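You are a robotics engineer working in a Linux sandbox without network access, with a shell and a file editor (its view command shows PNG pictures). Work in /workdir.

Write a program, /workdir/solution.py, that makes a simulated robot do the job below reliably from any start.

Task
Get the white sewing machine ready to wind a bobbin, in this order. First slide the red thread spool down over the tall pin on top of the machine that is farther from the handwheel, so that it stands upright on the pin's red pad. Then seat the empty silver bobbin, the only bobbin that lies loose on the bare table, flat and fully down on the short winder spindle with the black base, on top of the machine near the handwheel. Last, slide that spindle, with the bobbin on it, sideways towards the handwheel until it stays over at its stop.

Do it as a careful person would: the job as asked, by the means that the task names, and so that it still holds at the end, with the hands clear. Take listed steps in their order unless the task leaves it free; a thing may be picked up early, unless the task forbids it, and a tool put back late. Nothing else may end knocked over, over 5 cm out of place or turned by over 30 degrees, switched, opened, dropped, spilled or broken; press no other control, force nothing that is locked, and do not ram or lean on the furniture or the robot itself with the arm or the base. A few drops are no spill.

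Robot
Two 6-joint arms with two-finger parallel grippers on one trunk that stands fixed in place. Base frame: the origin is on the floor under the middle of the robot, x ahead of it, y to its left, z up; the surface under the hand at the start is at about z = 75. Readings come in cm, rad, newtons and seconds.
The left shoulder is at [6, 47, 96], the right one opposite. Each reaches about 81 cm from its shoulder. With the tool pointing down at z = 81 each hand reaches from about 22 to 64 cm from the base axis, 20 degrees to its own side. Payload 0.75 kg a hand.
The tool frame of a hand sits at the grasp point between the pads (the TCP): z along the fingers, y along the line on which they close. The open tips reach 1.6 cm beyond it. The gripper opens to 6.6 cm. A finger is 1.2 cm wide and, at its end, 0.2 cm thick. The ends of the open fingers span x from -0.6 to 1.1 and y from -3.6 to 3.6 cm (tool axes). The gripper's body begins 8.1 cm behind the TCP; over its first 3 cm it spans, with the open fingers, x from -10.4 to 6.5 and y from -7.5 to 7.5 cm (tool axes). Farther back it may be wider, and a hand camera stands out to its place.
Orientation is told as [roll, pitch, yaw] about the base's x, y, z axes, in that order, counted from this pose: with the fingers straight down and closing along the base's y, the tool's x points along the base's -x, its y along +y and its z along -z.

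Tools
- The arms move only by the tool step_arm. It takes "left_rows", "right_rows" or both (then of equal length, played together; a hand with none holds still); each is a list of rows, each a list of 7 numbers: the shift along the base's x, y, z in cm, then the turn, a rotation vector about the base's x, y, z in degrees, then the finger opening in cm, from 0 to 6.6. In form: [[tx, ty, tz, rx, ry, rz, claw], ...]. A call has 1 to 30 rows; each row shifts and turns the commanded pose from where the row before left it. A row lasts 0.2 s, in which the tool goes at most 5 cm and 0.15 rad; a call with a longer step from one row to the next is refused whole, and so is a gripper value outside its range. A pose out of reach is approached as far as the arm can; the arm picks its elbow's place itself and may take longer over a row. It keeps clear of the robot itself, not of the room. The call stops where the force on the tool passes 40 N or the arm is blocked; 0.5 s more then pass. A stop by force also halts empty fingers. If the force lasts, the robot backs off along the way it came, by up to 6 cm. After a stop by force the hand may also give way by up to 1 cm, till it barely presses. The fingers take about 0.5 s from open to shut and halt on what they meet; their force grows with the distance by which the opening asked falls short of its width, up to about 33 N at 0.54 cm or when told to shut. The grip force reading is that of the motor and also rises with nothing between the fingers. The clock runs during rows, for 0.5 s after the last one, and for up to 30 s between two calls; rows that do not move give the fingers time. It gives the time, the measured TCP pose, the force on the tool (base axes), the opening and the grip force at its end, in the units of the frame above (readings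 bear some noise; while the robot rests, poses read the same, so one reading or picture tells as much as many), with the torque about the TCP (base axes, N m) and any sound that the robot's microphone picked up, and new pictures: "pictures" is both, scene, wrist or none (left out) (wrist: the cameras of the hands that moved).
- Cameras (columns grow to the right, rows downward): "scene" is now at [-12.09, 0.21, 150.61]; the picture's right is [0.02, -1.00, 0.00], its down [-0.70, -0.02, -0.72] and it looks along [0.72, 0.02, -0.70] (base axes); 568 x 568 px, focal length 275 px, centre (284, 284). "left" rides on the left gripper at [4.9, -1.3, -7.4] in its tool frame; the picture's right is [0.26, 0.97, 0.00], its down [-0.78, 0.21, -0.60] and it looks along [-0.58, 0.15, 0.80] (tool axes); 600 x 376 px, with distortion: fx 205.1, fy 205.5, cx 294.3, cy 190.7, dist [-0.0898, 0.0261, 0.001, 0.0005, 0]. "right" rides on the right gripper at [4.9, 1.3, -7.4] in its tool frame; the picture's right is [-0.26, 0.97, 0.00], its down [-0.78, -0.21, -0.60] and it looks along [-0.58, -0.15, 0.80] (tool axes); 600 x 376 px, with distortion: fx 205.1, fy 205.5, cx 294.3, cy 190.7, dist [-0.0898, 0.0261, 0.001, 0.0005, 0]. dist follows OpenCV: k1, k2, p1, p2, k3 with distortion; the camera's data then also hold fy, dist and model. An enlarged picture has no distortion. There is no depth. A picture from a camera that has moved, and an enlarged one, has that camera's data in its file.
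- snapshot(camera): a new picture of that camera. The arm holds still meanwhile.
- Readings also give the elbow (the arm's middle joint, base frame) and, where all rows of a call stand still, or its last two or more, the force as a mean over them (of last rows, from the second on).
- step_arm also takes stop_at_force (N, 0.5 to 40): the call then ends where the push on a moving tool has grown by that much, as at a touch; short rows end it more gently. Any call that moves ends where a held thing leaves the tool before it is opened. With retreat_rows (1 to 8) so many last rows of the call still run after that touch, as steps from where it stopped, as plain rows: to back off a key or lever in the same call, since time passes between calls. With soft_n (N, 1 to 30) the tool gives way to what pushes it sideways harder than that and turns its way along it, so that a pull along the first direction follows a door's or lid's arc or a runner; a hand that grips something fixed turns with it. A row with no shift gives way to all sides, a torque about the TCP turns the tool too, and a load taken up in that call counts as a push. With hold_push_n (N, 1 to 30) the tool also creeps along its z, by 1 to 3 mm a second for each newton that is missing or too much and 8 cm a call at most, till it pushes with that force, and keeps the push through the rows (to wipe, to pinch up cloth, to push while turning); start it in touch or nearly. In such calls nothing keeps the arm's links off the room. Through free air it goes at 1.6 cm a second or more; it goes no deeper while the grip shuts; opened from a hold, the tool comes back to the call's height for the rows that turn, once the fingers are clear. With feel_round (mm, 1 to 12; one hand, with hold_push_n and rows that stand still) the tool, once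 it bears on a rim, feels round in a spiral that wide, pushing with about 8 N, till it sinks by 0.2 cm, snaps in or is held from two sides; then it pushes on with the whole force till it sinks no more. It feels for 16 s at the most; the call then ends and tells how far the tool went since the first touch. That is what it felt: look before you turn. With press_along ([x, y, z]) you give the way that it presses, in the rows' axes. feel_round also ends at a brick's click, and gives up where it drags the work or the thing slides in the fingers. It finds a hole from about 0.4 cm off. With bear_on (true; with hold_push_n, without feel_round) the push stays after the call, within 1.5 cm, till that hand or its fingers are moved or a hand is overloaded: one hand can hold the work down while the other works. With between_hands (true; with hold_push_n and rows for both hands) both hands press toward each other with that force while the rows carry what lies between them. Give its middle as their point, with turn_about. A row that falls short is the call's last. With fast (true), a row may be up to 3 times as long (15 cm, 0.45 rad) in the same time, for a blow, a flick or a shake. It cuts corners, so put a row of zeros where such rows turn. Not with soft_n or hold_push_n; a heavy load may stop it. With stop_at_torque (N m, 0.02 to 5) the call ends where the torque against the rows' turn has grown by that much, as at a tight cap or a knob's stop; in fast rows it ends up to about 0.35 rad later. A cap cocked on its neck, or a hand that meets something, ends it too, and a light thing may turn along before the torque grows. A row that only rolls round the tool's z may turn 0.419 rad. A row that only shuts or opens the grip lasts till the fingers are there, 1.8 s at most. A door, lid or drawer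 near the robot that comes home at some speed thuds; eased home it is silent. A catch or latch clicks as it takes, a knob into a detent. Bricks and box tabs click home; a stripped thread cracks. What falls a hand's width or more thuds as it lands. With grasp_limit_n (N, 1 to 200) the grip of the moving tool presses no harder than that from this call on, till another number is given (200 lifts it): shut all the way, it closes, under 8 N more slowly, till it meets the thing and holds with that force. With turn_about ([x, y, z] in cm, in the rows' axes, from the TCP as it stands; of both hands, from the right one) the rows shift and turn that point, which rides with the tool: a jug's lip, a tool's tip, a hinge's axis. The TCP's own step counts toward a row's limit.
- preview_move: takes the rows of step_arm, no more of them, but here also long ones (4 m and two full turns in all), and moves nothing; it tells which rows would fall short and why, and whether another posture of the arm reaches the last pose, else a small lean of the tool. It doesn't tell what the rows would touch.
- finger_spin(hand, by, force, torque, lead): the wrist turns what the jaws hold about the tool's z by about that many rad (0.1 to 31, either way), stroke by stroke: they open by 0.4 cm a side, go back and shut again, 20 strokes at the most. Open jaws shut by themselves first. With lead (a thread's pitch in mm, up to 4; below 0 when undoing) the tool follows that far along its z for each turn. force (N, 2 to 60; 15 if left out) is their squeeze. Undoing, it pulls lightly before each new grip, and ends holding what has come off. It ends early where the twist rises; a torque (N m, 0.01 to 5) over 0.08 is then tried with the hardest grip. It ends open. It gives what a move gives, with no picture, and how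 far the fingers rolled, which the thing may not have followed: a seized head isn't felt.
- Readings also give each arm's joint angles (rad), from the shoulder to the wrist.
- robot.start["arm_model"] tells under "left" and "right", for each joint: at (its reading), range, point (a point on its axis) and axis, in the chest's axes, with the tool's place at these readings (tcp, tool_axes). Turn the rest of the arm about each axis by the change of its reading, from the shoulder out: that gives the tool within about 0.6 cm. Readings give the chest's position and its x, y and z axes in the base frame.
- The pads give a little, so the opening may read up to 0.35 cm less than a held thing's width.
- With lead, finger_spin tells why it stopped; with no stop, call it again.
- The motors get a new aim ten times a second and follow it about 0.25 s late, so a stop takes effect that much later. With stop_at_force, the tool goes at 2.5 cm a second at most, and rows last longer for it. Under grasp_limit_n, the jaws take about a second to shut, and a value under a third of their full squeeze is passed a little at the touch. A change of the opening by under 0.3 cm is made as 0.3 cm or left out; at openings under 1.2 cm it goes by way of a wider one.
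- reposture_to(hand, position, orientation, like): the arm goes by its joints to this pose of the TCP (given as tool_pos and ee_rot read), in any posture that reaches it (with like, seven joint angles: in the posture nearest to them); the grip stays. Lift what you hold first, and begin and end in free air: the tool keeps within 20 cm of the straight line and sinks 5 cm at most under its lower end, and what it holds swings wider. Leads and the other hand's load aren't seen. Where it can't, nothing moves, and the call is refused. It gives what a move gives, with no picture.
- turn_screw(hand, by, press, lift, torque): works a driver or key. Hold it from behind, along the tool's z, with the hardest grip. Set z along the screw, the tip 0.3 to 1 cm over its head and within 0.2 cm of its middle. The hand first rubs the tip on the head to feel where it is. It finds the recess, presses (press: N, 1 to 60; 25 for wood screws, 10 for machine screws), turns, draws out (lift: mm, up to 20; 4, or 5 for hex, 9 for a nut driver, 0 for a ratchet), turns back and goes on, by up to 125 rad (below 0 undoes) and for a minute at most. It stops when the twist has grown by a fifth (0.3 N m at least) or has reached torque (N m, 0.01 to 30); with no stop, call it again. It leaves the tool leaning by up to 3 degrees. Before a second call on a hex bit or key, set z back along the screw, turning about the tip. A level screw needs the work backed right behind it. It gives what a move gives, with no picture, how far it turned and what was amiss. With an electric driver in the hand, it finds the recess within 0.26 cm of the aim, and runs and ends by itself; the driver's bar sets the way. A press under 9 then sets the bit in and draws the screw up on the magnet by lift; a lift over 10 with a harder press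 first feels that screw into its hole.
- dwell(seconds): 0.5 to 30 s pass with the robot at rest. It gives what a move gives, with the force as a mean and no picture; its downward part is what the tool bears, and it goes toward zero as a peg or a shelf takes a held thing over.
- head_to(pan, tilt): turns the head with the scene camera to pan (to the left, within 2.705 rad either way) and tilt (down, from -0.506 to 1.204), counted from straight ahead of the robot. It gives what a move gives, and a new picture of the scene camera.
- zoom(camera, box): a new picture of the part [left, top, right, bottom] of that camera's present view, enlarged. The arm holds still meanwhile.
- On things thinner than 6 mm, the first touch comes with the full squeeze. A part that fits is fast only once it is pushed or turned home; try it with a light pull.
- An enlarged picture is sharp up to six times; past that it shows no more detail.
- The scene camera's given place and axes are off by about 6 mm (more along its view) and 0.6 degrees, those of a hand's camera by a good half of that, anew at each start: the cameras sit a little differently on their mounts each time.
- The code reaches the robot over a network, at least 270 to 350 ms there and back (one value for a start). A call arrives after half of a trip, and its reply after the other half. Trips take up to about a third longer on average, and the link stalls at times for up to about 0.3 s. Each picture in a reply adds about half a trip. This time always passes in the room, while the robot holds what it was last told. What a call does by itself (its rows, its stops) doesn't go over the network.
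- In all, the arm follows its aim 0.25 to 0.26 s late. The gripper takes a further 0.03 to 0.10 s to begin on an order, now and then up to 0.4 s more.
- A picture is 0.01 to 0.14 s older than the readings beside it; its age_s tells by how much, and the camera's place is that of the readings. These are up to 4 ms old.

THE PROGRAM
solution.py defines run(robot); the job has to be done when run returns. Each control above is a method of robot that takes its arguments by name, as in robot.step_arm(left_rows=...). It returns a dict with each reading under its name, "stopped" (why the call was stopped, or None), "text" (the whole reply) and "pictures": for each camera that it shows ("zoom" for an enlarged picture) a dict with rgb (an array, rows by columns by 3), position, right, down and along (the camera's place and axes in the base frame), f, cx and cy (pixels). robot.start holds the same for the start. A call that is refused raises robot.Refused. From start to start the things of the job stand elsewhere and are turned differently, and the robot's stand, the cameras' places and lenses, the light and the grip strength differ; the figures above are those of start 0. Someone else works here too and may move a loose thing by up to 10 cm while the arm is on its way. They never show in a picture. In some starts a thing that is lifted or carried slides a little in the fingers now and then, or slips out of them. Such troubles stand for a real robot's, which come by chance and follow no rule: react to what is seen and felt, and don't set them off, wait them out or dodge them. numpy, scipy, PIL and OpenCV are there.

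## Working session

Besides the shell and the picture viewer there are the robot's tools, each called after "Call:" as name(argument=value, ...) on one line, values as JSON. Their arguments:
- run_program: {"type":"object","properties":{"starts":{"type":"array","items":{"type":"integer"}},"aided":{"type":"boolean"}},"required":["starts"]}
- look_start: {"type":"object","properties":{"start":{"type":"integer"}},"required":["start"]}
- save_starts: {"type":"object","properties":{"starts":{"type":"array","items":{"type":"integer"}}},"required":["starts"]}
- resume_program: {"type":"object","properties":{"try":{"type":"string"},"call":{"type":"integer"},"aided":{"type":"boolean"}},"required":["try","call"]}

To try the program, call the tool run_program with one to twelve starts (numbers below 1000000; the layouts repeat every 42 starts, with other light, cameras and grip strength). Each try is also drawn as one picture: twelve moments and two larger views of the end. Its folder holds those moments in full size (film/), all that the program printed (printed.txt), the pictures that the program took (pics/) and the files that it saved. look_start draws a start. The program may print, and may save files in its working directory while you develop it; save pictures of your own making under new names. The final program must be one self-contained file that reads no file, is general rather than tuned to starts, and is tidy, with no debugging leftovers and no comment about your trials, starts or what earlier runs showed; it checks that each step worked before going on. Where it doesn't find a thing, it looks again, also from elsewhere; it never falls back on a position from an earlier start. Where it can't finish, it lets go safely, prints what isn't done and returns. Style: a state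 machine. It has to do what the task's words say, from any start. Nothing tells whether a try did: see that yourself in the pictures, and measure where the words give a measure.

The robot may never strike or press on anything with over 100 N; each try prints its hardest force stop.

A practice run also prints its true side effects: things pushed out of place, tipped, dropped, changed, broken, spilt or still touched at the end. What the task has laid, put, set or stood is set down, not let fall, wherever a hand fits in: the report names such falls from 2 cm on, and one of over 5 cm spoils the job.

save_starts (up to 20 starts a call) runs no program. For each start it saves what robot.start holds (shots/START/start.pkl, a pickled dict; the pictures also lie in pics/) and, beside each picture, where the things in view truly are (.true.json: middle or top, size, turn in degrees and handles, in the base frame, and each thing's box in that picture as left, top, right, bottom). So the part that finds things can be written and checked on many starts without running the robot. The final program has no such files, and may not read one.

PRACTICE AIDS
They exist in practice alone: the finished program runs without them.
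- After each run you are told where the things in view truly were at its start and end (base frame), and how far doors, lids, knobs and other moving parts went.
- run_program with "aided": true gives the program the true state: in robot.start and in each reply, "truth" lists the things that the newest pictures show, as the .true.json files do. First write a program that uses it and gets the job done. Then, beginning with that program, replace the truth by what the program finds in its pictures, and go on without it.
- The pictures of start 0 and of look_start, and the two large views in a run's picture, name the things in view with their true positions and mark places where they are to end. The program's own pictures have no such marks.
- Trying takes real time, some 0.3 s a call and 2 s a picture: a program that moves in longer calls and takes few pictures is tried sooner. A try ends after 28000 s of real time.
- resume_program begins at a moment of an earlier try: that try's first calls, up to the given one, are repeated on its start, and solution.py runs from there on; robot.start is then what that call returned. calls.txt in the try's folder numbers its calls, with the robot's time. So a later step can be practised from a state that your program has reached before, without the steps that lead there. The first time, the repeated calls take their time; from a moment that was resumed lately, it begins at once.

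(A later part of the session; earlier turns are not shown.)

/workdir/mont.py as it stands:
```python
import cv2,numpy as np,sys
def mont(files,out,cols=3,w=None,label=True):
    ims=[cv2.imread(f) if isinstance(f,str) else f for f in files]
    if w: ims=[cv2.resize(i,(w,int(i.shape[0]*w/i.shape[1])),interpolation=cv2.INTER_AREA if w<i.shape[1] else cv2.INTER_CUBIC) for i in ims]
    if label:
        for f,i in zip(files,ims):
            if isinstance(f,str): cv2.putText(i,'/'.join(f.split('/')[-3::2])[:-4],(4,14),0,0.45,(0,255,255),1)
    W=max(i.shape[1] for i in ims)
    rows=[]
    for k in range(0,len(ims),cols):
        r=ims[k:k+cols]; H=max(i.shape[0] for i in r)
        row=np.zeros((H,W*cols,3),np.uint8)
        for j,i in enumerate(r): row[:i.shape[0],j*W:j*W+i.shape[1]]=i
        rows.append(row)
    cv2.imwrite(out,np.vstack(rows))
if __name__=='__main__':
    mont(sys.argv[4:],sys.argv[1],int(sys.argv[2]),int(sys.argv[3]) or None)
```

Call:
run_program(starts=[432,433,434,435,437,438,439,440,442,443,446,447])

```text
start 432: the program ran to its end; ended at 281 s after 150 calls; force stops 0; side effects: none; picture: runs/035_start432/film.png
truly, at the start (base frame, cm): thread spool middle [30.4, 28.5, 77.4], turned 159.0 degrees; left spool pin top [45.1, -1.8, 104.6], turned -90.0 degrees; empty bobbin middle [28.3, -29.1, 75.6], turned 5.0 degrees; winder bobbin seat top [43.3, -10.4, 104.9], turned -90.0 degrees; tension dial middle [40.3, 16.4, 99.0], turned to 60.0 degrees (shut 0.0, open 160.0); handwheel middle [43.3, -17.1, 99.0], turned to -0.0 degrees (shut 0.0, open 360.0); take-up lever middle [39.6, 13.9, 98.6], slid to -0.0 (shut -5.0, open 3.0); thread spool middle [36.0, 36.0, 77.4], turned -90.0 degrees; tailors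 chalk middle [28.3, -55.0, 75.3], turned -90.0 degrees; length dial middle [37.9, -9.3, 99.3], turned to 110.0 degrees (shut 0.0, open 220.0); stubby screwdriver middle [28.0, 60.0, 76.6], turned -90.0 degrees; button middle [44.0, -45.5, 75.2], turned -30.0 degrees; lint brush middle [20.0, 60.1, 75.3], turned -90.0 degrees; button middle [46.5, -51.5, 75.2], turned -60.0 degrees
truly, at the end (base frame, cm): thread spool middle [45.2, -1.7, 107.0], turned -156.0 degrees; left spool pin top [45.1, -1.8, 104.6], turned -90.0 degrees; empty bobbin middle [43.3, -11.2, 105.5], turned -71.0 degrees; winder bobbin seat top [43.3, -11.2, 104.9], turned -90.0 degrees; bobbin winder middle [43.3, -11.2, 104.6], slid to 0.8 (shut 0.0, open 0.8); tension dial middle [40.3, 16.4, 99.0], turned to 60.0 degrees (shut 0.0, open 160.0); handwheel middle [43.3, -17.1, 99.0], turned to -0.6 degrees (shut 0.0, open 360.0); take-up lever middle [39.6, 13.9, 98.6], slid to -0.01 (shut -5.0, open 3.0)
truly, parts that move: tension dial turns from 0 (shut) to 160 (open) degrees: 60 at the start, 60 to 60 on the way, 60 at the end; handwheel turns from 0 (shut) to 360 (open) degrees: -0 at the start, -0.6 to -0 on the way, -0.6 at the end; take-up lever slides from -50 (shut) to 30 (open) mm: -0 at the start, -0.1 to -0 on the way, -0.1 at the end; length dial turns from 0 (shut) to 220 (open) degrees: 110 at the start, 110 to 110 on the way, 110 at the end; bobbin winder slides from 0 (shut) to 8 (open) mm: 0 at the start, 0 to 8 on the way, 8 at the end; needle bar slides from -17 (shut) to 17 (open) mm: 6.3 at the start, 6.3 to 6.3 on the way, 6.3 at the end; presser bar slides from -2 (shut) to 11 (open) mm: 6.4 at the start, 6.4 to 6.4 on the way, 6.4 at the end; feed dogs slides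 from -4 (shut) to 4 (open) mm: -0 at the start, -0 to -0 on the way, -0 at the end
The machine is ready to wind a bobbin.

start 433: the program ran to its end; ended at 263 s after 144 calls; force stops 0; side effects: none; picture: runs/035_start433/film.png
truly, at the start (base frame, cm): thread spool middle [37.0, 40.7, 77.4], turned 24.0 degrees; left spool pin top [45.1, 8.2, 104.6], turned -90.0 degrees; empty bobbin middle [30.3, -8.6, 75.6], turned 150.0 degrees; winder bobbin seat top [43.3, -0.4, 104.9], turned -90.0 degrees; tension dial middle [40.3, 26.4, 99.0], turned to 60.0 degrees (shut 0.0, open 160.0); take-up lever middle [39.6, 23.9, 98.6], slid to -0.0 (shut -5.0, open 3.0); carrying handle middle [39.6, 12.5, 105.0], turned to -0.0 degrees (shut 0.0, open 90.0); thread spool middle [36.0, 46.0, 77.4], turned -90.0 degrees; tailors chalk middle [28.3, -45.0, 75.3], turned -90.0 degrees; hemmer foot middle [41.5, 23.9, 83.3], turned -98.0 degrees; extension table middle [42.0, 24.5, 79.9], turned -90.0 degrees; button middle [46.5, -41.5, 75.2], turned -60.0 degrees; button middle [44.0, -35.5, 75.2], turned -30.0 degrees
truly, at the end (base frame, cm): thread spool middle [45.1, 8.1, 107.0], turned 39.0 degrees; left spool pin top [45.1, 8.2, 104.6], turned -90.0 degrees; empty bobbin middle [43.3, -1.2, 105.5], turned 127.0 degrees; winder bobbin seat top [43.3, -1.2, 104.9], turned -90.0 degrees; bobbin winder middle [43.3, -1.2, 104.6], slid to 0.8 (shut 0.0, open 0.8); tension dial middle [40.3, 26.4, 99.0], turned to 60.0 degrees (shut 0.0, open 160.0); take-up lever middle [39.6, 23.9, 98.6], slid to -0.01 (shut -5.0, open 3.0); carrying handle middle [39.6, 12.5, 105.0], turned to -0.0 degrees (shut 0.0, open 90.0); thread spool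 middle [36.0, 46.0, 77.4], turned -90.0 degrees
truly, parts that move: tension dial turns from 0 (shut) to 160 (open) degrees: 60 at the start, 60 to 60 on the way, 60 at the end; take-up lever slides from -50 (shut) to 30 (open) mm: -0 at the start, -0.1 to -0 on the way, -0.1 at the end; carrying handle turns from 0 (shut) to 90 (open) degrees: -0 at the start, -0 to -0 on the way, -0 at the end; bobbin winder slides from 0 (shut) to 8 (open) mm: 0 at the start, 0 to 8 on the way, 8 at the end; needle bar slides from -17 (shut) to 17 (open) mm: 6.3 at the start, 6.3 to 6.3 on the way, 6.3 at the end; presser bar slides from -2 (shut) to 11 (open) mm: 6.4 at the start, 6.4 to 6.4 on the way, 6.4 at the end; feed dogs slides from -4 (shut) to 4 (open) mm: -0 at the start, -0 to -0 on the way, -0 at the end; foot release button slides from 0 (shut) to 2 (open) mm: -0 at the start, -0 to -0 on the way, -0 at the end
The machine is ready to wind a bobbin.

start 434: the program ran to its end; ended at 289 s after 148 calls; force stops 0; side effects: none; picture: runs/035_start434/film.png
truly, at the start (base frame, cm): thread spool middle [36.8, 36.4, 77.4], turned -107.0 degrees; left spool pin top [50.1, 3.2, 104.6], turned -90.0 degrees; empty bobbin middle [35.7, -14.7, 75.6], turned 49.0 degrees; winder bobbin seat top [48.3, -5.4, 104.9], turned -90.0 degrees; tension dial middle [45.3, 21.4, 99.0], turned to 60.0 degrees (shut 0.0, open 160.0); thread spool middle [41.0, 41.0, 77.4], turned -90.0 degrees; tailors chalk middle [33.3, -50.0, 75.3], turned -90.0 degrees; handwheel middle [48.3, -12.1, 99.0], turned to -0.0 degrees (shut 0.0, open 360.0); carrying handle middle [44.6, 7.5, 105.0], turned to -0.0 degrees (shut 0.0, open 90.0); stubby screwdriver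 middle [33.0, 65.0, 76.6], turned -90.0 degrees; lint brush middle [25.0, 65.1, 75.3], turned -90.0 degrees
truly, at the end (base frame, cm): thread spool middle [50.2, 3.2, 107.0], turned 180.0 degrees; left spool pin top [50.1, 3.2, 104.6], turned -90.0 degrees; empty bobbin middle [48.3, -6.2, 105.5], turned 12.0 degrees; winder bobbin seat top [48.3, -6.2, 104.9], turned -90.0 degrees; bobbin winder middle [48.3, -6.2, 104.6], slid to 0.8 (shut 0.0, open 0.8); tension dial middle [45.3, 21.4, 99.0], turned to 60.0 degrees (shut 0.0, open 160.0)
truly, parts that move: tension dial turns from 0 (shut) to 160 (open) degrees: 60 at the start, 60 to 60 on the way, 60 at the end; handwheel turns from 0 (shut) to 360 (open) degrees: -0 at the start, -0.6 to -0 on the way, -0.6 at the end; carrying handle turns from 0 (shut) to 90 (open) degrees: -0 at the start, -0 to -0 on the way, -0 at the end; bobbin winder slides from 0 (shut) to 8 (open) mm: 0 at the start, 0 to 8 on the way, 8 at the end; needle bar slides from -17 (shut) to 17 (open) mm: 6.3 at the start, 6.3 to 6.3 on the way, 6.3 at the end; feed dogs slides from -4 (shut) to 4 (open) mm: -0 at the start, -0 to -0 on the way, -0 at the end; pattern dial turns from 0 (shut) to 280 (open) degrees: 0 at the start, 0 to 0 on the way, 0 at the end; reverse lever slides from 0 (shut) to 11 (open) mm: -0 at the start, -0 to -0 on the way, -0 at the end
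The machine is ready to wind a bobbin.

start 435: the program ran to its end; ended at 280 s after 155 calls; force stops 0; side effects: none; picture: runs/035_start435/film.png
truly, at the start (base frame, cm): thread spool middle [31.2, 21.8, 77.4], turned -130.0 degrees; left spool pin top [50.1, -6.8, 104.6], turned -90.0 degrees; empty bobbin middle [37.7, -34.4, 75.6], turned 160.0 degrees; winder bobbin seat top [48.3, -15.4, 104.9], turned -90.0 degrees; handwheel middle [48.3, -22.1, 99.0], turned to -0.0 degrees (shut 0.0, open 360.0); length dial middle [42.9, -14.3, 99.3], turned to 110.0 degrees (shut 0.0, open 220.0); stubby screwdriver middle [33.0, 55.0, 76.6], turned -90.0 degrees; lint brush middle [25.0, 55.1, 75.3], turned -90.0 degrees; tension dial middle [45.3, 11.4, 99.0], turned to 60.0 degrees (shut 0.0, open 160.0); tailors chalk middle [33.3, -60.0, 75.3], turned -90.0 degrees; thread spool middle [41.0, 31.0, 77.4], turned -90.0 degrees; pattern dial middle [41.7, -14.3, 90.0], turned to 0.0 degrees (shut 0.0, open 280.0); take-up lever middle [44.6, 8.9, 98.6], slid to -0.0 (shut -5.0, open 3.0)
truly, at the end (base frame, cm): thread spool middle [50.0, -6.8, 107.0], turned 148.0 degrees; left spool pin top [50.1, -6.8, 104.6], turned -90.0 degrees; empty bobbin middle [48.3, -16.2, 105.5], turned 103.0 degrees; winder bobbin seat top [48.3, -16.2, 104.9], turned -90.0 degrees; bobbin winder middle [48.3, -16.2, 104.6], slid to 0.8 (shut 0.0, open 0.8); handwheel middle [48.3, -22.1, 99.0], turned to -0.7 degrees (shut 0.0, open 360.0); winder spindle middle [48.3, -16.2, 105.3], turned to 11.8 degrees (shut 0.0, open 360.0); stubby screwdriver middle [33.0, 55.0, 76.6], turned -90.0 degrees; length dial middle [42.9, -14.3, 99.3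], turned to 110.0 degrees (shut 0.0, open 220.0)
truly, parts that move: handwheel turns from 0 (shut) to 360 (open) degrees: -0 at the start, -0.7 to -0 on the way, -0.7 at the end; length dial turns from 0 (shut) to 220 (open) degrees: 110 at the start, 110 to 110 on the way, 110 at the end; tension dial turns from 0 (shut) to 160 (open) degrees: 60 at the start, 60 to 60 on the way, 60 at the end; pattern dial turns from 0 (shut) to 280 (open) degrees: 0 at the start, 0 to 0 on the way, 0 at the end; take-up lever slides from -50 (shut) to 30 (open) mm: -0 at the start, -0.1 to -0 on the way, -0.1 at the end; bobbin winder slides from 0 (shut) to 8 (open) mm: 0 at the start, 0 to 8 on the way, 8 at the end; winder spindle turns from 0 (shut) to 360 (open) degrees: -0 at the start, -0 to 14.1 on the way, 11.8 at the end; carrying handle turns from 0 (shut) to 90 (open) degrees: -0 at the start, -0 to -0 on the way, -0 at the end
The machine is ready to wind a bobbin.

start 437: the program ran to its end; ended at 275 s after 150 calls; force stops 0; side effects: none; picture: runs/035_start437/film.png
truly, at the start (base frame, cm): thread spool middle [26.6, 20.8, 77.4], turned 137.0 degrees; left spool pin top [45.1, -1.8, 104.6], turned -90.0 degrees; empty bobbin middle [31.5, -25.9, 75.6], turned 178.0 degrees; winder bobbin seat top [43.3, -10.4, 104.9], turned -90.0 degrees; tension dial middle [40.3, 16.4, 99.0], turned to 60.0 degrees (shut 0.0, open 160.0); handwheel middle [43.3, -17.1, 99.0], turned to -0.0 degrees (shut 0.0, open 360.0); thread spool middle [36.0, 36.0, 77.4], turned -90.0 degrees; tailors chalk middle [28.3, -55.0, 75.3], turned -90.0 degrees; length dial middle [37.9, -9.3, 99.3], turned to 110.0 degrees (shut 0.0, open 220.0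); stubby screwdriver middle [28.0, 60.0, 76.6], turned -90.0 degrees; button middle [44.0, -45.5, 75.2], turned -30.0 degrees; lint brush middle [20.0, 60.1, 75.3], turned -90.0 degrees; button middle [46.5, -51.5, 75.2], turned -60.0 degrees
truly, at the end (base frame, cm): thread spool middle [45.0, -1.8, 107.0], turned 178.0 degrees; left spool pin top [45.1, -1.8, 104.6], turned -90.0 degrees; empty bobbin middle [43.3, -11.2, 105.5], turned 97.0 degrees; winder bobbin seat top [43.3, -11.2, 104.9], turned -90.0 degrees; bobbin winder middle [43.3, -11.2, 104.6], slid to 0.8 (shut 0.0, open 0.8); tension dial middle [40.3, 16.4, 99.0], turned to 60.0 degrees (shut 0.0, open 160.0); handwheel middle [43.3, -17.1, 99.0], turned to -0.6 degrees (shut 0.0, open 360.0); stubby screwdriver middle [28.0, 60.0, 76.6], turned -90.0 degrees; winder spindle middle [43.3, -11.2, 105.3], turned to 18.3 degrees (shut 0.0, open 360.0); tailors chalk middle [28.3, -55.0, 75.3], turned -90.0 degrees
truly, parts that move: tension dial turns from 0 (shut) to 160 (open) degrees: 60 at the start, 60 to 60 on the way, 60 at the end; handwheel turns from 0 (shut) to 360 (open) degrees: -0 at the start, -0.6 to -0 on the way, -0.6 at the end; length dial turns from 0 (shut) to 220 (open) degrees: 110 at the start, 110 to 110 on the way, 110 at the end; bobbin winder slides from 0 (shut) to 8 (open) mm: 0 at the start, 0 to 8 on the way, 8 at the end; feed dogs slides from -4 (shut) to 4 (open) mm: -0 at the start, -0 to -0 on the way, -0 at the end; carrying handle turns from 0 (shut) to 90 (open) degrees: -0 at the start, -0 to -0 on the way, -0 at the end; pattern dial turns from 0 (shut) to 280 (open) degrees: 0 at the start, 0 to 0 on the way, 0 at the end; reverse lever slides from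 0 (shut) to 11 (open) mm: -0 at the start, -0 to -0 on the way, -0 at the end
carry: the red spool has shifted in the hand
The machine is ready to wind a bobbin.

start 438: the program ran to its end; ended at 277 s after 147 calls; force stops 0; side effects: none; picture: runs/035_start438/film.png
truly, at the start (base frame, cm): thread spool middle [25.9, 21.3, 77.4], turned 33.0 degrees; left spool pin top [50.1, -1.8, 104.6], turned -90.0 degrees; empty bobbin middle [37.2, -27.8, 75.6], turned -135.0 degrees; winder bobbin seat top [48.3, -10.4, 104.9], turned -90.0 degrees; tension dial middle [45.3, 16.4, 99.0], turned to 60.0 degrees (shut 0.0, open 160.0); handwheel middle [48.3, -17.1, 99.0], turned to -0.0 degrees (shut 0.0, open 360.0); take-up lever middle [44.6, 13.9, 98.6], slid to -0.0 (shut -5.0, open 3.0); tailors chalk middle [33.3, -55.0, 75.3], turned -90.0 degrees; thread spool middle [41.0, 36.0, 77.4], turned -90.0 degrees; stubby screwdriver middle [33.0, 60.0, 76.6], turned -90.0 degrees; lint brush middle [25.0, 60.1, 75.3], turned -90.0 degrees; length dial middle [42.9, -9.3, 99.3], turned to 110.0 degrees (shut 0.0, open 220.0); button middle [49.0, -45.5, 75.2], turned -30.0 degrees
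truly, at the end (base frame, cm): thread spool middle [50.1, -1.9, 107.0], turned 128.0 degrees; left spool pin top [50.1, -1.8, 104.6], turned -90.0 degrees; empty bobbin middle [48.3, -11.2, 105.5], turned 137.0 degrees; winder bobbin seat top [48.3, -11.2, 104.9], turned -90.0 degrees; bobbin winder middle [48.3, -11.2, 104.6], slid to 0.8 (shut 0.0, open 0.8); tension dial middle [45.3, 16.4, 99.0], turned to 60.0 degrees (shut 0.0, open 160.0); tailors chalk middle [33.3, -55.0, 75.3], turned -90.0 degrees; handwheel middle [48.3, -17.1, 99.0], turned to -0.7 degrees (shut 0.0, open 360.0)
truly, parts that move: tension dial turns from 0 (shut) to 160 (open) degrees: 60 at the start, 60 to 60 on the way, 60 at the end; handwheel turns from 0 (shut) to 360 (open) degrees: -0 at the start, -0.7 to -0 on the way, -0.7 at the end; take-up lever slides from -50 (shut) to 30 (open) mm: -0 at the start, -0.1 to -0 on the way, -0.1 at the end; length dial turns from 0 (shut) to 220 (open) degrees: 110 at the start, 110 to 110 on the way, 110 at the end; bobbin winder slides from 0 (shut) to 8 (open) mm: 0 at the start, 0 to 8 on the way, 8 at the end; feed dogs slides from -4 (shut) to 4 (open) mm: -0 at the start, -0 to -0 on the way, -0 at the end; presser bar slides from -2 (shut) to 11 (open) mm: 6.4 at the start, 6.4 to 6.4 on the way, 6.4 at the end; carrying handle turns from 0 (shut) to 90 (open) degrees: -0 at the start, -0 to -0 on the way, -0 at the end
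The machine is ready to wind a bobbin.

start 439: the program ran to its end; ended at 410 s after 220 calls; force stops 0; side effects: none; picture: runs/035_start439/film.png
truly, at the start (base frame, cm): thread spool middle [36.6, 37.3, 77.4], turned 143.0 degrees; left spool pin top [50.1, 3.2, 104.6], turned -90.0 degrees; empty bobbin middle [33.4, -20.3, 75.6], turned -148.0 degrees; winder bobbin seat top [48.3, -5.4, 104.9], turned -90.0 degrees; tension dial middle [45.3, 21.4, 99.0], turned to 60.0 degrees (shut 0.0, open 160.0); thread spool middle [41.0, 41.0, 77.4], turned -90.0 degrees; tailors chalk middle [33.3, -50.0, 75.3], turned -90.0 degrees; handwheel middle [48.3, -12.1, 99.0], turned to -0.0 degrees (shut 0.0, open 360.0); stubby screwdriver middle [33.0, 65.0, 76.6], turned -90.0 degrees; carrying handle middle [44.6, 7.5, 105.0], turned to -0.0 degrees (shut 0.0, open 90.0); lint brush middle [25.0, 65.1, 75.3], turned -90.0 degrees
truly, at the end (base frame, cm): thread spool middle [50.0, 3.2, 107.0], turned 74.0 degrees; left spool pin top [50.1, 3.2, 104.6], turned -90.0 degrees; empty bobbin middle [48.3, -6.2, 105.5], turned 123.0 degrees; winder bobbin seat top [48.3, -6.2, 104.9], turned -90.0 degrees; bobbin winder middle [48.3, -6.2, 104.6], slid to 0.8 (shut 0.0, open 0.8); tension dial middle [45.3, 21.4, 99.0], turned to 60.0 degrees (shut 0.0, open 160.0); tailors chalk middle [33.3, -50.0, 75.3], turned -90.0 degrees
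truly, parts that move: tension dial turns from 0 (shut) to 160 (open) degrees: 60 at the start, 60 to 60 on the way, 60 at the end; handwheel turns from 0 (shut) to 360 (open) degrees: -0 at the start, -0.9 to -0 on the way, -0.9 at the end; carrying handle turns from 0 (shut) to 90 (open) degrees: -0 at the start, -0 to -0 on the way, -0 at the end; bobbin winder slides from 0 (shut) to 8 (open) mm: 0 at the start, 0 to 8 on the way, 8 at the end; pattern dial turns from 0 (shut) to 280 (open) degrees: 0 at the start, 0 to 0 on the way, 0 at the end; reverse lever slides from 0 (shut) to 11 (open) mm: -0 at the start, -0 to -0 on the way, -0 at the end; length dial turns from 0 (shut) to 220 (open) degrees: 110 at the start, 110 to 110 on the way, 110 at the end; needle bar slides from -17 (shut) to 17 (open) mm: 6.3 at the start, 6.3 to 6.3 on the way, 6.3 at the end
grasp: the red spool isn't where it was
grasp: the red spool isn't where it was
grasp: the red spool isn't where it was
thread: the bobbin has shifted in the hand
The machine is ready to wind a bobbin.

start 440: the program ran to its end; ended at 287 s after 156 calls; force stops 0; side effects: none; picture: runs/035_start440/film.png
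truly, at the start (base frame, cm): thread spool middle [31.9, 38.9, 77.4], turned -44.0 degrees; left spool pin top [45.1, 8.2, 104.6], turned -90.0 degrees; empty bobbin middle [30.2, -18.6, 75.6], turned 16.0 degrees; winder bobbin seat top [43.3, -0.4, 104.9], turned -90.0 degrees; tension dial middle [40.3, 26.4, 99.0], turned to 60.0 degrees (shut 0.0, open 160.0); take-up lever middle [39.6, 23.9, 98.6], slid to -0.0 (shut -5.0, open 3.0); carrying handle middle [39.6, 12.5, 105.0], turned to -0.0 degrees (shut 0.0, open 90.0); thread spool middle [36.0, 46.0, 77.4], turned -90.0 degrees; tailors chalk middle [28.3, -45.0, 75.3], turned -90.0 degrees; hemmer foot middle [41.5, 23.9, 83.3], turned -98.0 degrees; extension table middle [42.0, 24.5, 79.9], turned -90.0 degrees; button middle [46.5, -41.5, 75.2], turned -60.0 degrees; button middle [44.0, -35.5, 75.2], turned -30.0 degrees
truly, at the end (base frame, cm): thread spool middle [45.1, 8.3, 107.0], turned 6.0 degrees; left spool pin top [45.1, 8.2, 104.6], turned -90.0 degrees; empty bobbin middle [43.3, -1.2, 105.5], turned -72.0 degrees; winder bobbin seat top [43.3, -1.2, 104.9], turned -90.0 degrees; bobbin winder middle [43.3, -1.2, 104.6], slid to 0.8 (shut 0.0, open 0.8); tension dial middle [40.3, 26.4, 99.0], turned to 60.0 degrees (shut 0.0, open 160.0); take-up lever middle [39.6, 23.9, 98.6], slid to -0.01 (shut -5.0, open 3.0); carrying handle middle [39.6, 12.5, 105.0], turned to -0.0 degrees (shut 0.0, open 90.0); thread spool middle [36.0, 46.0, 77.4], turned -90.0 degrees
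truly, parts that move: tension dial turns from 0 (shut) to 160 (open) degrees: 60 at the start, 60 to 60 on the way, 60 at the end; take-up lever slides from -50 (shut) to 30 (open) mm: -0 at the start, -0.1 to -0 on the way, -0.1 at the end; carrying handle turns from 0 (shut) to 90 (open) degrees: -0 at the start, -0 to -0 on the way, -0 at the end; bobbin winder slides from 0 (shut) to 8 (open) mm: 0 at the start, 0 to 8 on the way, 8 at the end; needle bar slides from -17 (shut) to 17 (open) mm: 6.3 at the start, 6.3 to 6.3 on the way, 6.3 at the end; presser bar slides from -2 (shut) to 11 (open) mm: 6.4 at the start, 6.4 to 6.4 on the way, 6.4 at the end; feed dogs slides from -4 (shut) to 4 (open) mm: -0 at the start, -0 to -0 on the way, -0 at the end; needle bar carrier slides from -3 (shut) to 3 (open) mm: 0 at the start, 0 to 0 on the way, 0 at the end
The machine is ready to wind a bobbin.

start 442: the program ran to its end; ended at 287 s after 154 calls; force stops 0; side effects: none; picture: runs/035_start442/film.png
truly, at the start (base frame, cm): thread spool middle [30.6, 27.9, 77.4], turned 55.0 degrees; left spool pin top [45.1, -1.8, 104.6], turned -90.0 degrees; empty bobbin middle [33.6, -23.2, 75.6], turned 18.0 degrees; winder bobbin seat top [43.3, -10.4, 104.9], turned -90.0 degrees; tension dial middle [40.3, 16.4, 99.0], turned to 60.0 degrees (shut 0.0, open 160.0); handwheel middle [43.3, -17.1, 99.0], turned to -0.0 degrees (shut 0.0, open 360.0); thread spool middle [36.0, 36.0, 77.4], turned -90.0 degrees; tailors chalk middle [28.3, -55.0, 75.3], turned -90.0 degrees; length dial middle [37.9, -9.3, 99.3], turned to 110.0 degrees (shut 0.0, open 220.0); stubby screwdriver middle [28.0, 60.0, 76.6], turned -90.0 degrees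; button middle [44.0, -45.5, 75.2], turned -30.0 degrees; lint brush middle [20.0, 60.1, 75.3], turned -90.0 degrees; button middle [46.5, -51.5, 75.2], turned -60.0 degrees
truly, at the end (base frame, cm): thread spool middle [45.1, -1.8, 107.0], turned 111.0 degrees; left spool pin top [45.1, -1.8, 104.6], turned -90.0 degrees; empty bobbin middle [43.3, -11.2, 105.5], turned -34.0 degrees; winder bobbin seat top [43.3, -11.2, 104.9], turned -90.0 degrees; bobbin winder middle [43.3, -11.2, 104.6], slid to 0.8 (shut 0.0, open 0.8); handwheel middle [43.3, -17.1, 99.0], turned to -0.6 degrees (shut 0.0, open 360.0); tension dial middle [40.3, 16.4, 99.0], turned to 60.0 degrees (shut 0.0, open 160.0); winder spindle middle [43.3, -11.2, 105.3], turned to 1.3 degrees (shut 0.0, open 360.0); stubby screwdriver middle [28.0, 60.0, 76.6], turned -90.0 degrees; tailors chalk middle [28.3, -55.0, 75.3], turned -90.0 degrees
truly, parts that move: tension dial turns from 0 (shut) to 160 (open) degrees: 60 at the start, 60 to 60 on the way, 60 at the end; handwheel turns from 0 (shut) to 360 (open) degrees: -0 at the start, -0.6 to -0 on the way, -0.6 at the end; length dial turns from 0 (shut) to 220 (open) degrees: 110 at the start, 110 to 110 on the way, 110 at the end; bobbin winder slides from 0 (shut) to 8 (open) mm: 0 at the start, 0 to 8 on the way, 8 at the end; needle bar slides from -17 (shut) to 17 (open) mm: 6.3 at the start, 6.3 to 6.3 on the way, 6.3 at the end; presser bar slides from -2 (shut) to 11 (open) mm: 6.4 at the start, 6.4 to 6.4 on the way, 6.4 at the end; feed dogs slides from -4 (shut) to 4 (open) mm: -0 at the start, -0 to -0 on the way, -0 at the end; carrying handle turns from 0 (shut) to 90 (open) degrees: -0 at the start, -0 to -0 on the way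, -0 at the end
The machine is ready to wind a bobbin.

start 443: the program ran to its end; ended at 394 s after 210 calls; force stops 0; side effects: none; picture: runs/035_start443/film.png
truly, at the start (base frame, cm): thread spool middle [26.8, 27.7, 77.4], turned -139.0 degrees; left spool pin top [45.1, -1.8, 104.6], turned -90.0 degrees; empty bobbin middle [33.8, -22.6, 75.6], turned -58.0 degrees; winder bobbin seat top [43.3, -10.4, 104.9], turned -90.0 degrees; tension dial middle [40.3, 16.4, 99.0], turned to 60.0 degrees (shut 0.0, open 160.0); handwheel middle [43.3, -17.1, 99.0], turned to -0.0 degrees (shut 0.0, open 360.0); thread spool middle [36.0, 36.0, 77.4], turned -90.0 degrees; tailors chalk middle [28.3, -55.0, 75.3], turned -90.0 degrees; stubby screwdriver middle [28.0, 60.0, 76.6], turned -90.0 degrees; length dial middle [37.9, -9.3, 99.3], turned to 110.0 degrees (shut 0.0, open 220.0); button middle [44.0, -45.5, 75.2], turned -30.0 degrees; lint brush middle [20.0, 60.1, 75.3], turned -90.0 degrees; button middle [46.5, -51.5, 75.2], turned -60.0 degrees
truly, at the end (base frame, cm): thread spool middle [45.0, -1.7, 107.0], turned -73.0 degrees; left spool pin top [45.1, -1.8, 104.6], turned -90.0 degrees; empty bobbin middle [43.3, -11.2, 105.5], turned -129.0 degrees; winder bobbin seat top [43.3, -11.2, 104.9], turned -90.0 degrees; bobbin winder middle [43.3, -11.2, 104.6], slid to 0.8 (shut 0.0, open 0.8); handwheel middle [43.3, -17.1, 99.0], turned to -0.8 degrees (shut 0.0, open 360.0); tension dial middle [40.3, 16.4, 99.0], turned to 60.0 degrees (shut 0.0, open 160.0); winder spindle middle [43.3, -11.2, 105.3], turned to -45.3 degrees (shut 0.0, open 360.0); tailors chalk middle [28.3, -55.0, 75.3], turned -90.0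 degrees
truly, parts that move: tension dial turns from 0 (shut) to 160 (open) degrees: 60 at the start, 60 to 60 on the way, 60 at the end; handwheel turns from 0 (shut) to 360 (open) degrees: -0 at the start, -0.8 to -0 on the way, -0.8 at the end; length dial turns from 0 (shut) to 220 (open) degrees: 110 at the start, 110 to 110 on the way, 110 at the end; bobbin winder slides from 0 (shut) to 8 (open) mm: 0 at the start, 0 to 8 on the way, 8 at the end; feed dogs slides from -4 (shut) to 4 (open) mm: -0 at the start, -0 to -0 on the way, -0 at the end; carrying handle turns from 0 (shut) to 90 (open) degrees: -0 at the start, -0 to -0 on the way, -0 at the end; pattern dial turns from 0 (shut) to 280 (open) degrees: 0 at the start, 0 to 0 on the way, 0 at the end; reverse lever slides from 0 (shut) to 11 (open) mm: -0 at the start, -0 to -0 on the way, -0 at the end
thread: the red spool has shifted in the hand
lower: the red spool has shifted in the hand
grasp: the bobbin isn't where it was
The machine is ready to wind a bobbin.

start 446: the program ran to its end; ended at 327 s after 173 calls; force stops 0; side effects: none; picture: runs/035_start446/film.png
truly, at the start (base frame, cm): thread spool middle [26.9, 27.5, 77.4], turned 82.0 degrees; left spool pin top [50.1, -6.8, 104.6], turned -90.0 degrees; empty bobbin middle [40.0, -31.1, 75.6], turned 5.0 degrees; winder bobbin seat top [48.3, -15.4, 104.9], turned -90.0 degrees; handwheel middle [48.3, -22.1, 99.0], turned to -0.0 degrees (shut 0.0, open 360.0); length dial middle [42.9, -14.3, 99.3], turned to 110.0 degrees (shut 0.0, open 220.0); stubby screwdriver middle [33.0, 55.0, 76.6], turned -90.0 degrees; lint brush middle [25.0, 55.1, 75.3], turned -90.0 degrees; tension dial middle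 [45.3, 11.4, 99.0], turned to 60.0 degrees (shut 0.0, open 160.0); tailors chalk middle [33.3, -60.0, 75.3], turned -90.0 degrees; thread spool middle [41.0, 31.0, 77.4], turned -90.0 degrees; pattern dial middle [41.7, -14.3, 90.0], turned to 0.0 degrees (shut 0.0, open 280.0)
truly, at the end (base frame, cm): thread spool middle [50.2, -6.8, 107.0], turned 179.0 degrees; left spool pin top [50.1, -6.8, 104.6], turned -90.0 degrees; empty bobbin middle [48.3, -16.2, 105.5], turned -94.0 degrees; winder bobbin seat top [48.3, -16.2, 104.9], turned -90.0 degrees; bobbin winder middle [48.3, -16.2, 104.6], slid to 0.8 (shut 0.0, open 0.8); handwheel middle [48.3, -22.1, 99.0], turned to -0.6 degrees (shut 0.0, open 360.0); winder spindle middle [48.3, -16.2, 105.3], turned to 10.0 degrees (shut 0.0, open 360.0); stubby screwdriver middle [33.0, 55.0, 76.6], turned -90.0 degrees; length dial middle [42.9, -14.3, 99.3], turned to 110.0 degrees (shut 0.0, open 220.0)
truly, parts that move: handwheel turns from 0 (shut) to 360 (open) degrees: -0 at the start, -0.6 to -0 on the way, -0.6 at the end; length dial turns from 0 (shut) to 220 (open) degrees: 110 at the start, 110 to 110 on the way, 110 at the end; tension dial turns from 0 (shut) to 160 (open) degrees: 60 at the start, 60 to 60 on the way, 60 at the end; pattern dial turns from 0 (shut) to 280 (open) degrees: 0 at the start, 0 to 0 on the way, 0 at the end; bobbin winder slides from 0 (shut) to 8 (open) mm: 0 at the start, 0 to 8 on the way, 8 at the end; winder spindle turns from 0 (shut) to 360 (open) degrees: -0 at the start, -7.4 to 10 on the way, 10 at the end; presser bar slides from -2 (shut) to 11 (open) mm: 6.4 at the start, 6.4 to 6.4 on the way, 6.4 at the end; feed dogs slides from -4 (shut) to 4 (open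) mm: -0 at the start, -0 to -0 on the way, -0 at the end
carry: the left arm was held up: stopped in row 11 (left hand): the held thing left the tool; the commanded pose is now the measured one
carry: the bobbin has shifted in the hand
The machine is ready to wind a bobbin.

start 447: the program ran to its end; ended at 280 s after 149 calls; force stops 0; side effects: none; picture: runs/035_start447/film.png
truly, at the start (base frame, cm): thread spool middle [36.5, 21.1, 77.4], turned 92.0 degrees; left spool pin top [50.1, -6.8, 104.6], turned -90.0 degrees; empty bobbin middle [32.9, -25.5, 75.6], turned 168.0 degrees; winder bobbin seat top [48.3, -15.4, 104.9], turned -90.0 degrees; handwheel middle [48.3, -22.1, 99.0], turned to -0.0 degrees (shut 0.0, open 360.0); length dial middle [42.9, -14.3, 99.3], turned to 110.0 degrees (shut 0.0, open 220.0); stubby screwdriver middle [33.0, 55.0, 76.6], turned -90.0 degrees; lint brush middle [25.0, 55.1, 75.3], turned -90.0 degrees; tension dial middle [45.3, 11.4, 99.0], turned to 60.0 degrees (shut 0.0, open 160.0); tailors chalk middle [33.3, -60.0, 75.3], turned -90.0 degrees; thread spool middle [41.0, 31.0, 77.4], turned -90.0 degrees; pattern dial middle [41.7, -14.3, 90.0], turned to 0.0 degrees (shut 0.0, open 280.0); button middle [49.0, -50.5, 75.2], turned -30.0 degrees
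truly, at the end (base frame, cm): thread spool middle [50.0, -6.8, 107.0], turned 1.0 degrees; left spool pin top [50.1, -6.8, 104.6], turned -90.0 degrees; empty bobbin middle [48.3, -16.2, 105.5], turned 107.0 degrees; winder bobbin seat top [48.3, -16.2, 104.9], turned -90.0 degrees; bobbin winder middle [48.3, -16.2, 104.6], slid to 0.8 (shut 0.0, open 0.8); handwheel middle [48.3, -22.1, 99.0], turned to -0.6 degrees (shut 0.0, open 360.0); winder spindle middle [48.3, -16.2, 105.3], turned to 16.1 degrees (shut 0.0, open 360.0); stubby screwdriver middle [33.0, 55.0, 76.6], turned -90.0 degrees; length dial middle [42.9, -14.3, 99.3], turned to 110.0 degrees (shut 0.0, open 220.0); lint brush middle [25.0, 55.1, 75.3], turned -90.0 degrees
truly, parts that move: handwheel turns from 0 (shut) to 360 (open) degrees: -0 at the start, -0.6 to -0 on the way, -0.6 at the end; length dial turns from 0 (shut) to 220 (open) degrees: 110 at the start, 110 to 110 on the way, 110 at the end; tension dial turns from 0 (shut) to 160 (open) degrees: 60 at the start, 60 to 60 on the way, 60 at the end; pattern dial turns from 0 (shut) to 280 (open) degrees: 0 at the start, 0 to 0 on the way, 0 at the end; bobbin winder slides from 0 (shut) to 8 (open) mm: 0 at the start, 0 to 8 on the way, 8 at the end; winder spindle turns from 0 (shut) to 360 (open) degrees: 0 at the start, 0 to 16.1 on the way, 16.1 at the end; needle bar slides from -17 (shut) to 17 (open) mm: 6.3 at the start, 6.3 to 6.3 on the way, 6.3 at the end; feed dogs slides from -4 (shut) to 4 (open) mm: -0 at the start, -0 to -0 on the way, -0 at the end
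grasp: the bobbin isn't where it was
The machine is ready to wind a bobbin.
```

```bash
cd /workdir && cmp solution.py exp/final_b.py && echo same; for s in 439 443 446; do echo $s; ls runs/035_start$s/pics/*.png | sed 's#.*/##; s#_zoom.png##' | tr '\n' ' ' | cut -c1-260; echo; done; P=runs/035_start439/pics; python3 mont.py view/a.png 5 300 $(ls $P/*_zoom.png | sed -n 5,24p)
```

```text
same
439
000_left.png 000_right.png 000_scene.png 002 005 006 007 008 009 012 015 016 017 020 023 024 025 028 029 032 038 039 042 044 046 047 048 049 050 051_scene.png 052 054 057_scene.png 058 061 062 065 068 077 080 082 085 086 088 090 093 095 097 099 102 104 106 108

443
000_left.png 000_right.png 000_scene.png 002 005 006 007 008 009 012 013 016 022 030 033 035 039 040 043 045 049 052 053 055 060 062 065 067 069 072 074 077 079 081 084 086 089 092 095 096 098 101 103 105 107 110 112 114 117 119 121 137 138 140 142 143 146 151

446
000_left.png 000_right.png 000_scene.png 002 005 006 007 008 009 013 014 017 019 026 028 031 037 038 039 042 043 046 048 053 056 058 062 063 067 070 072 074 077 079 081 084 103 104 105 108 109 111 113 118 120 123 127 129 131 132 135 137 139 141 143 146 148 150
```

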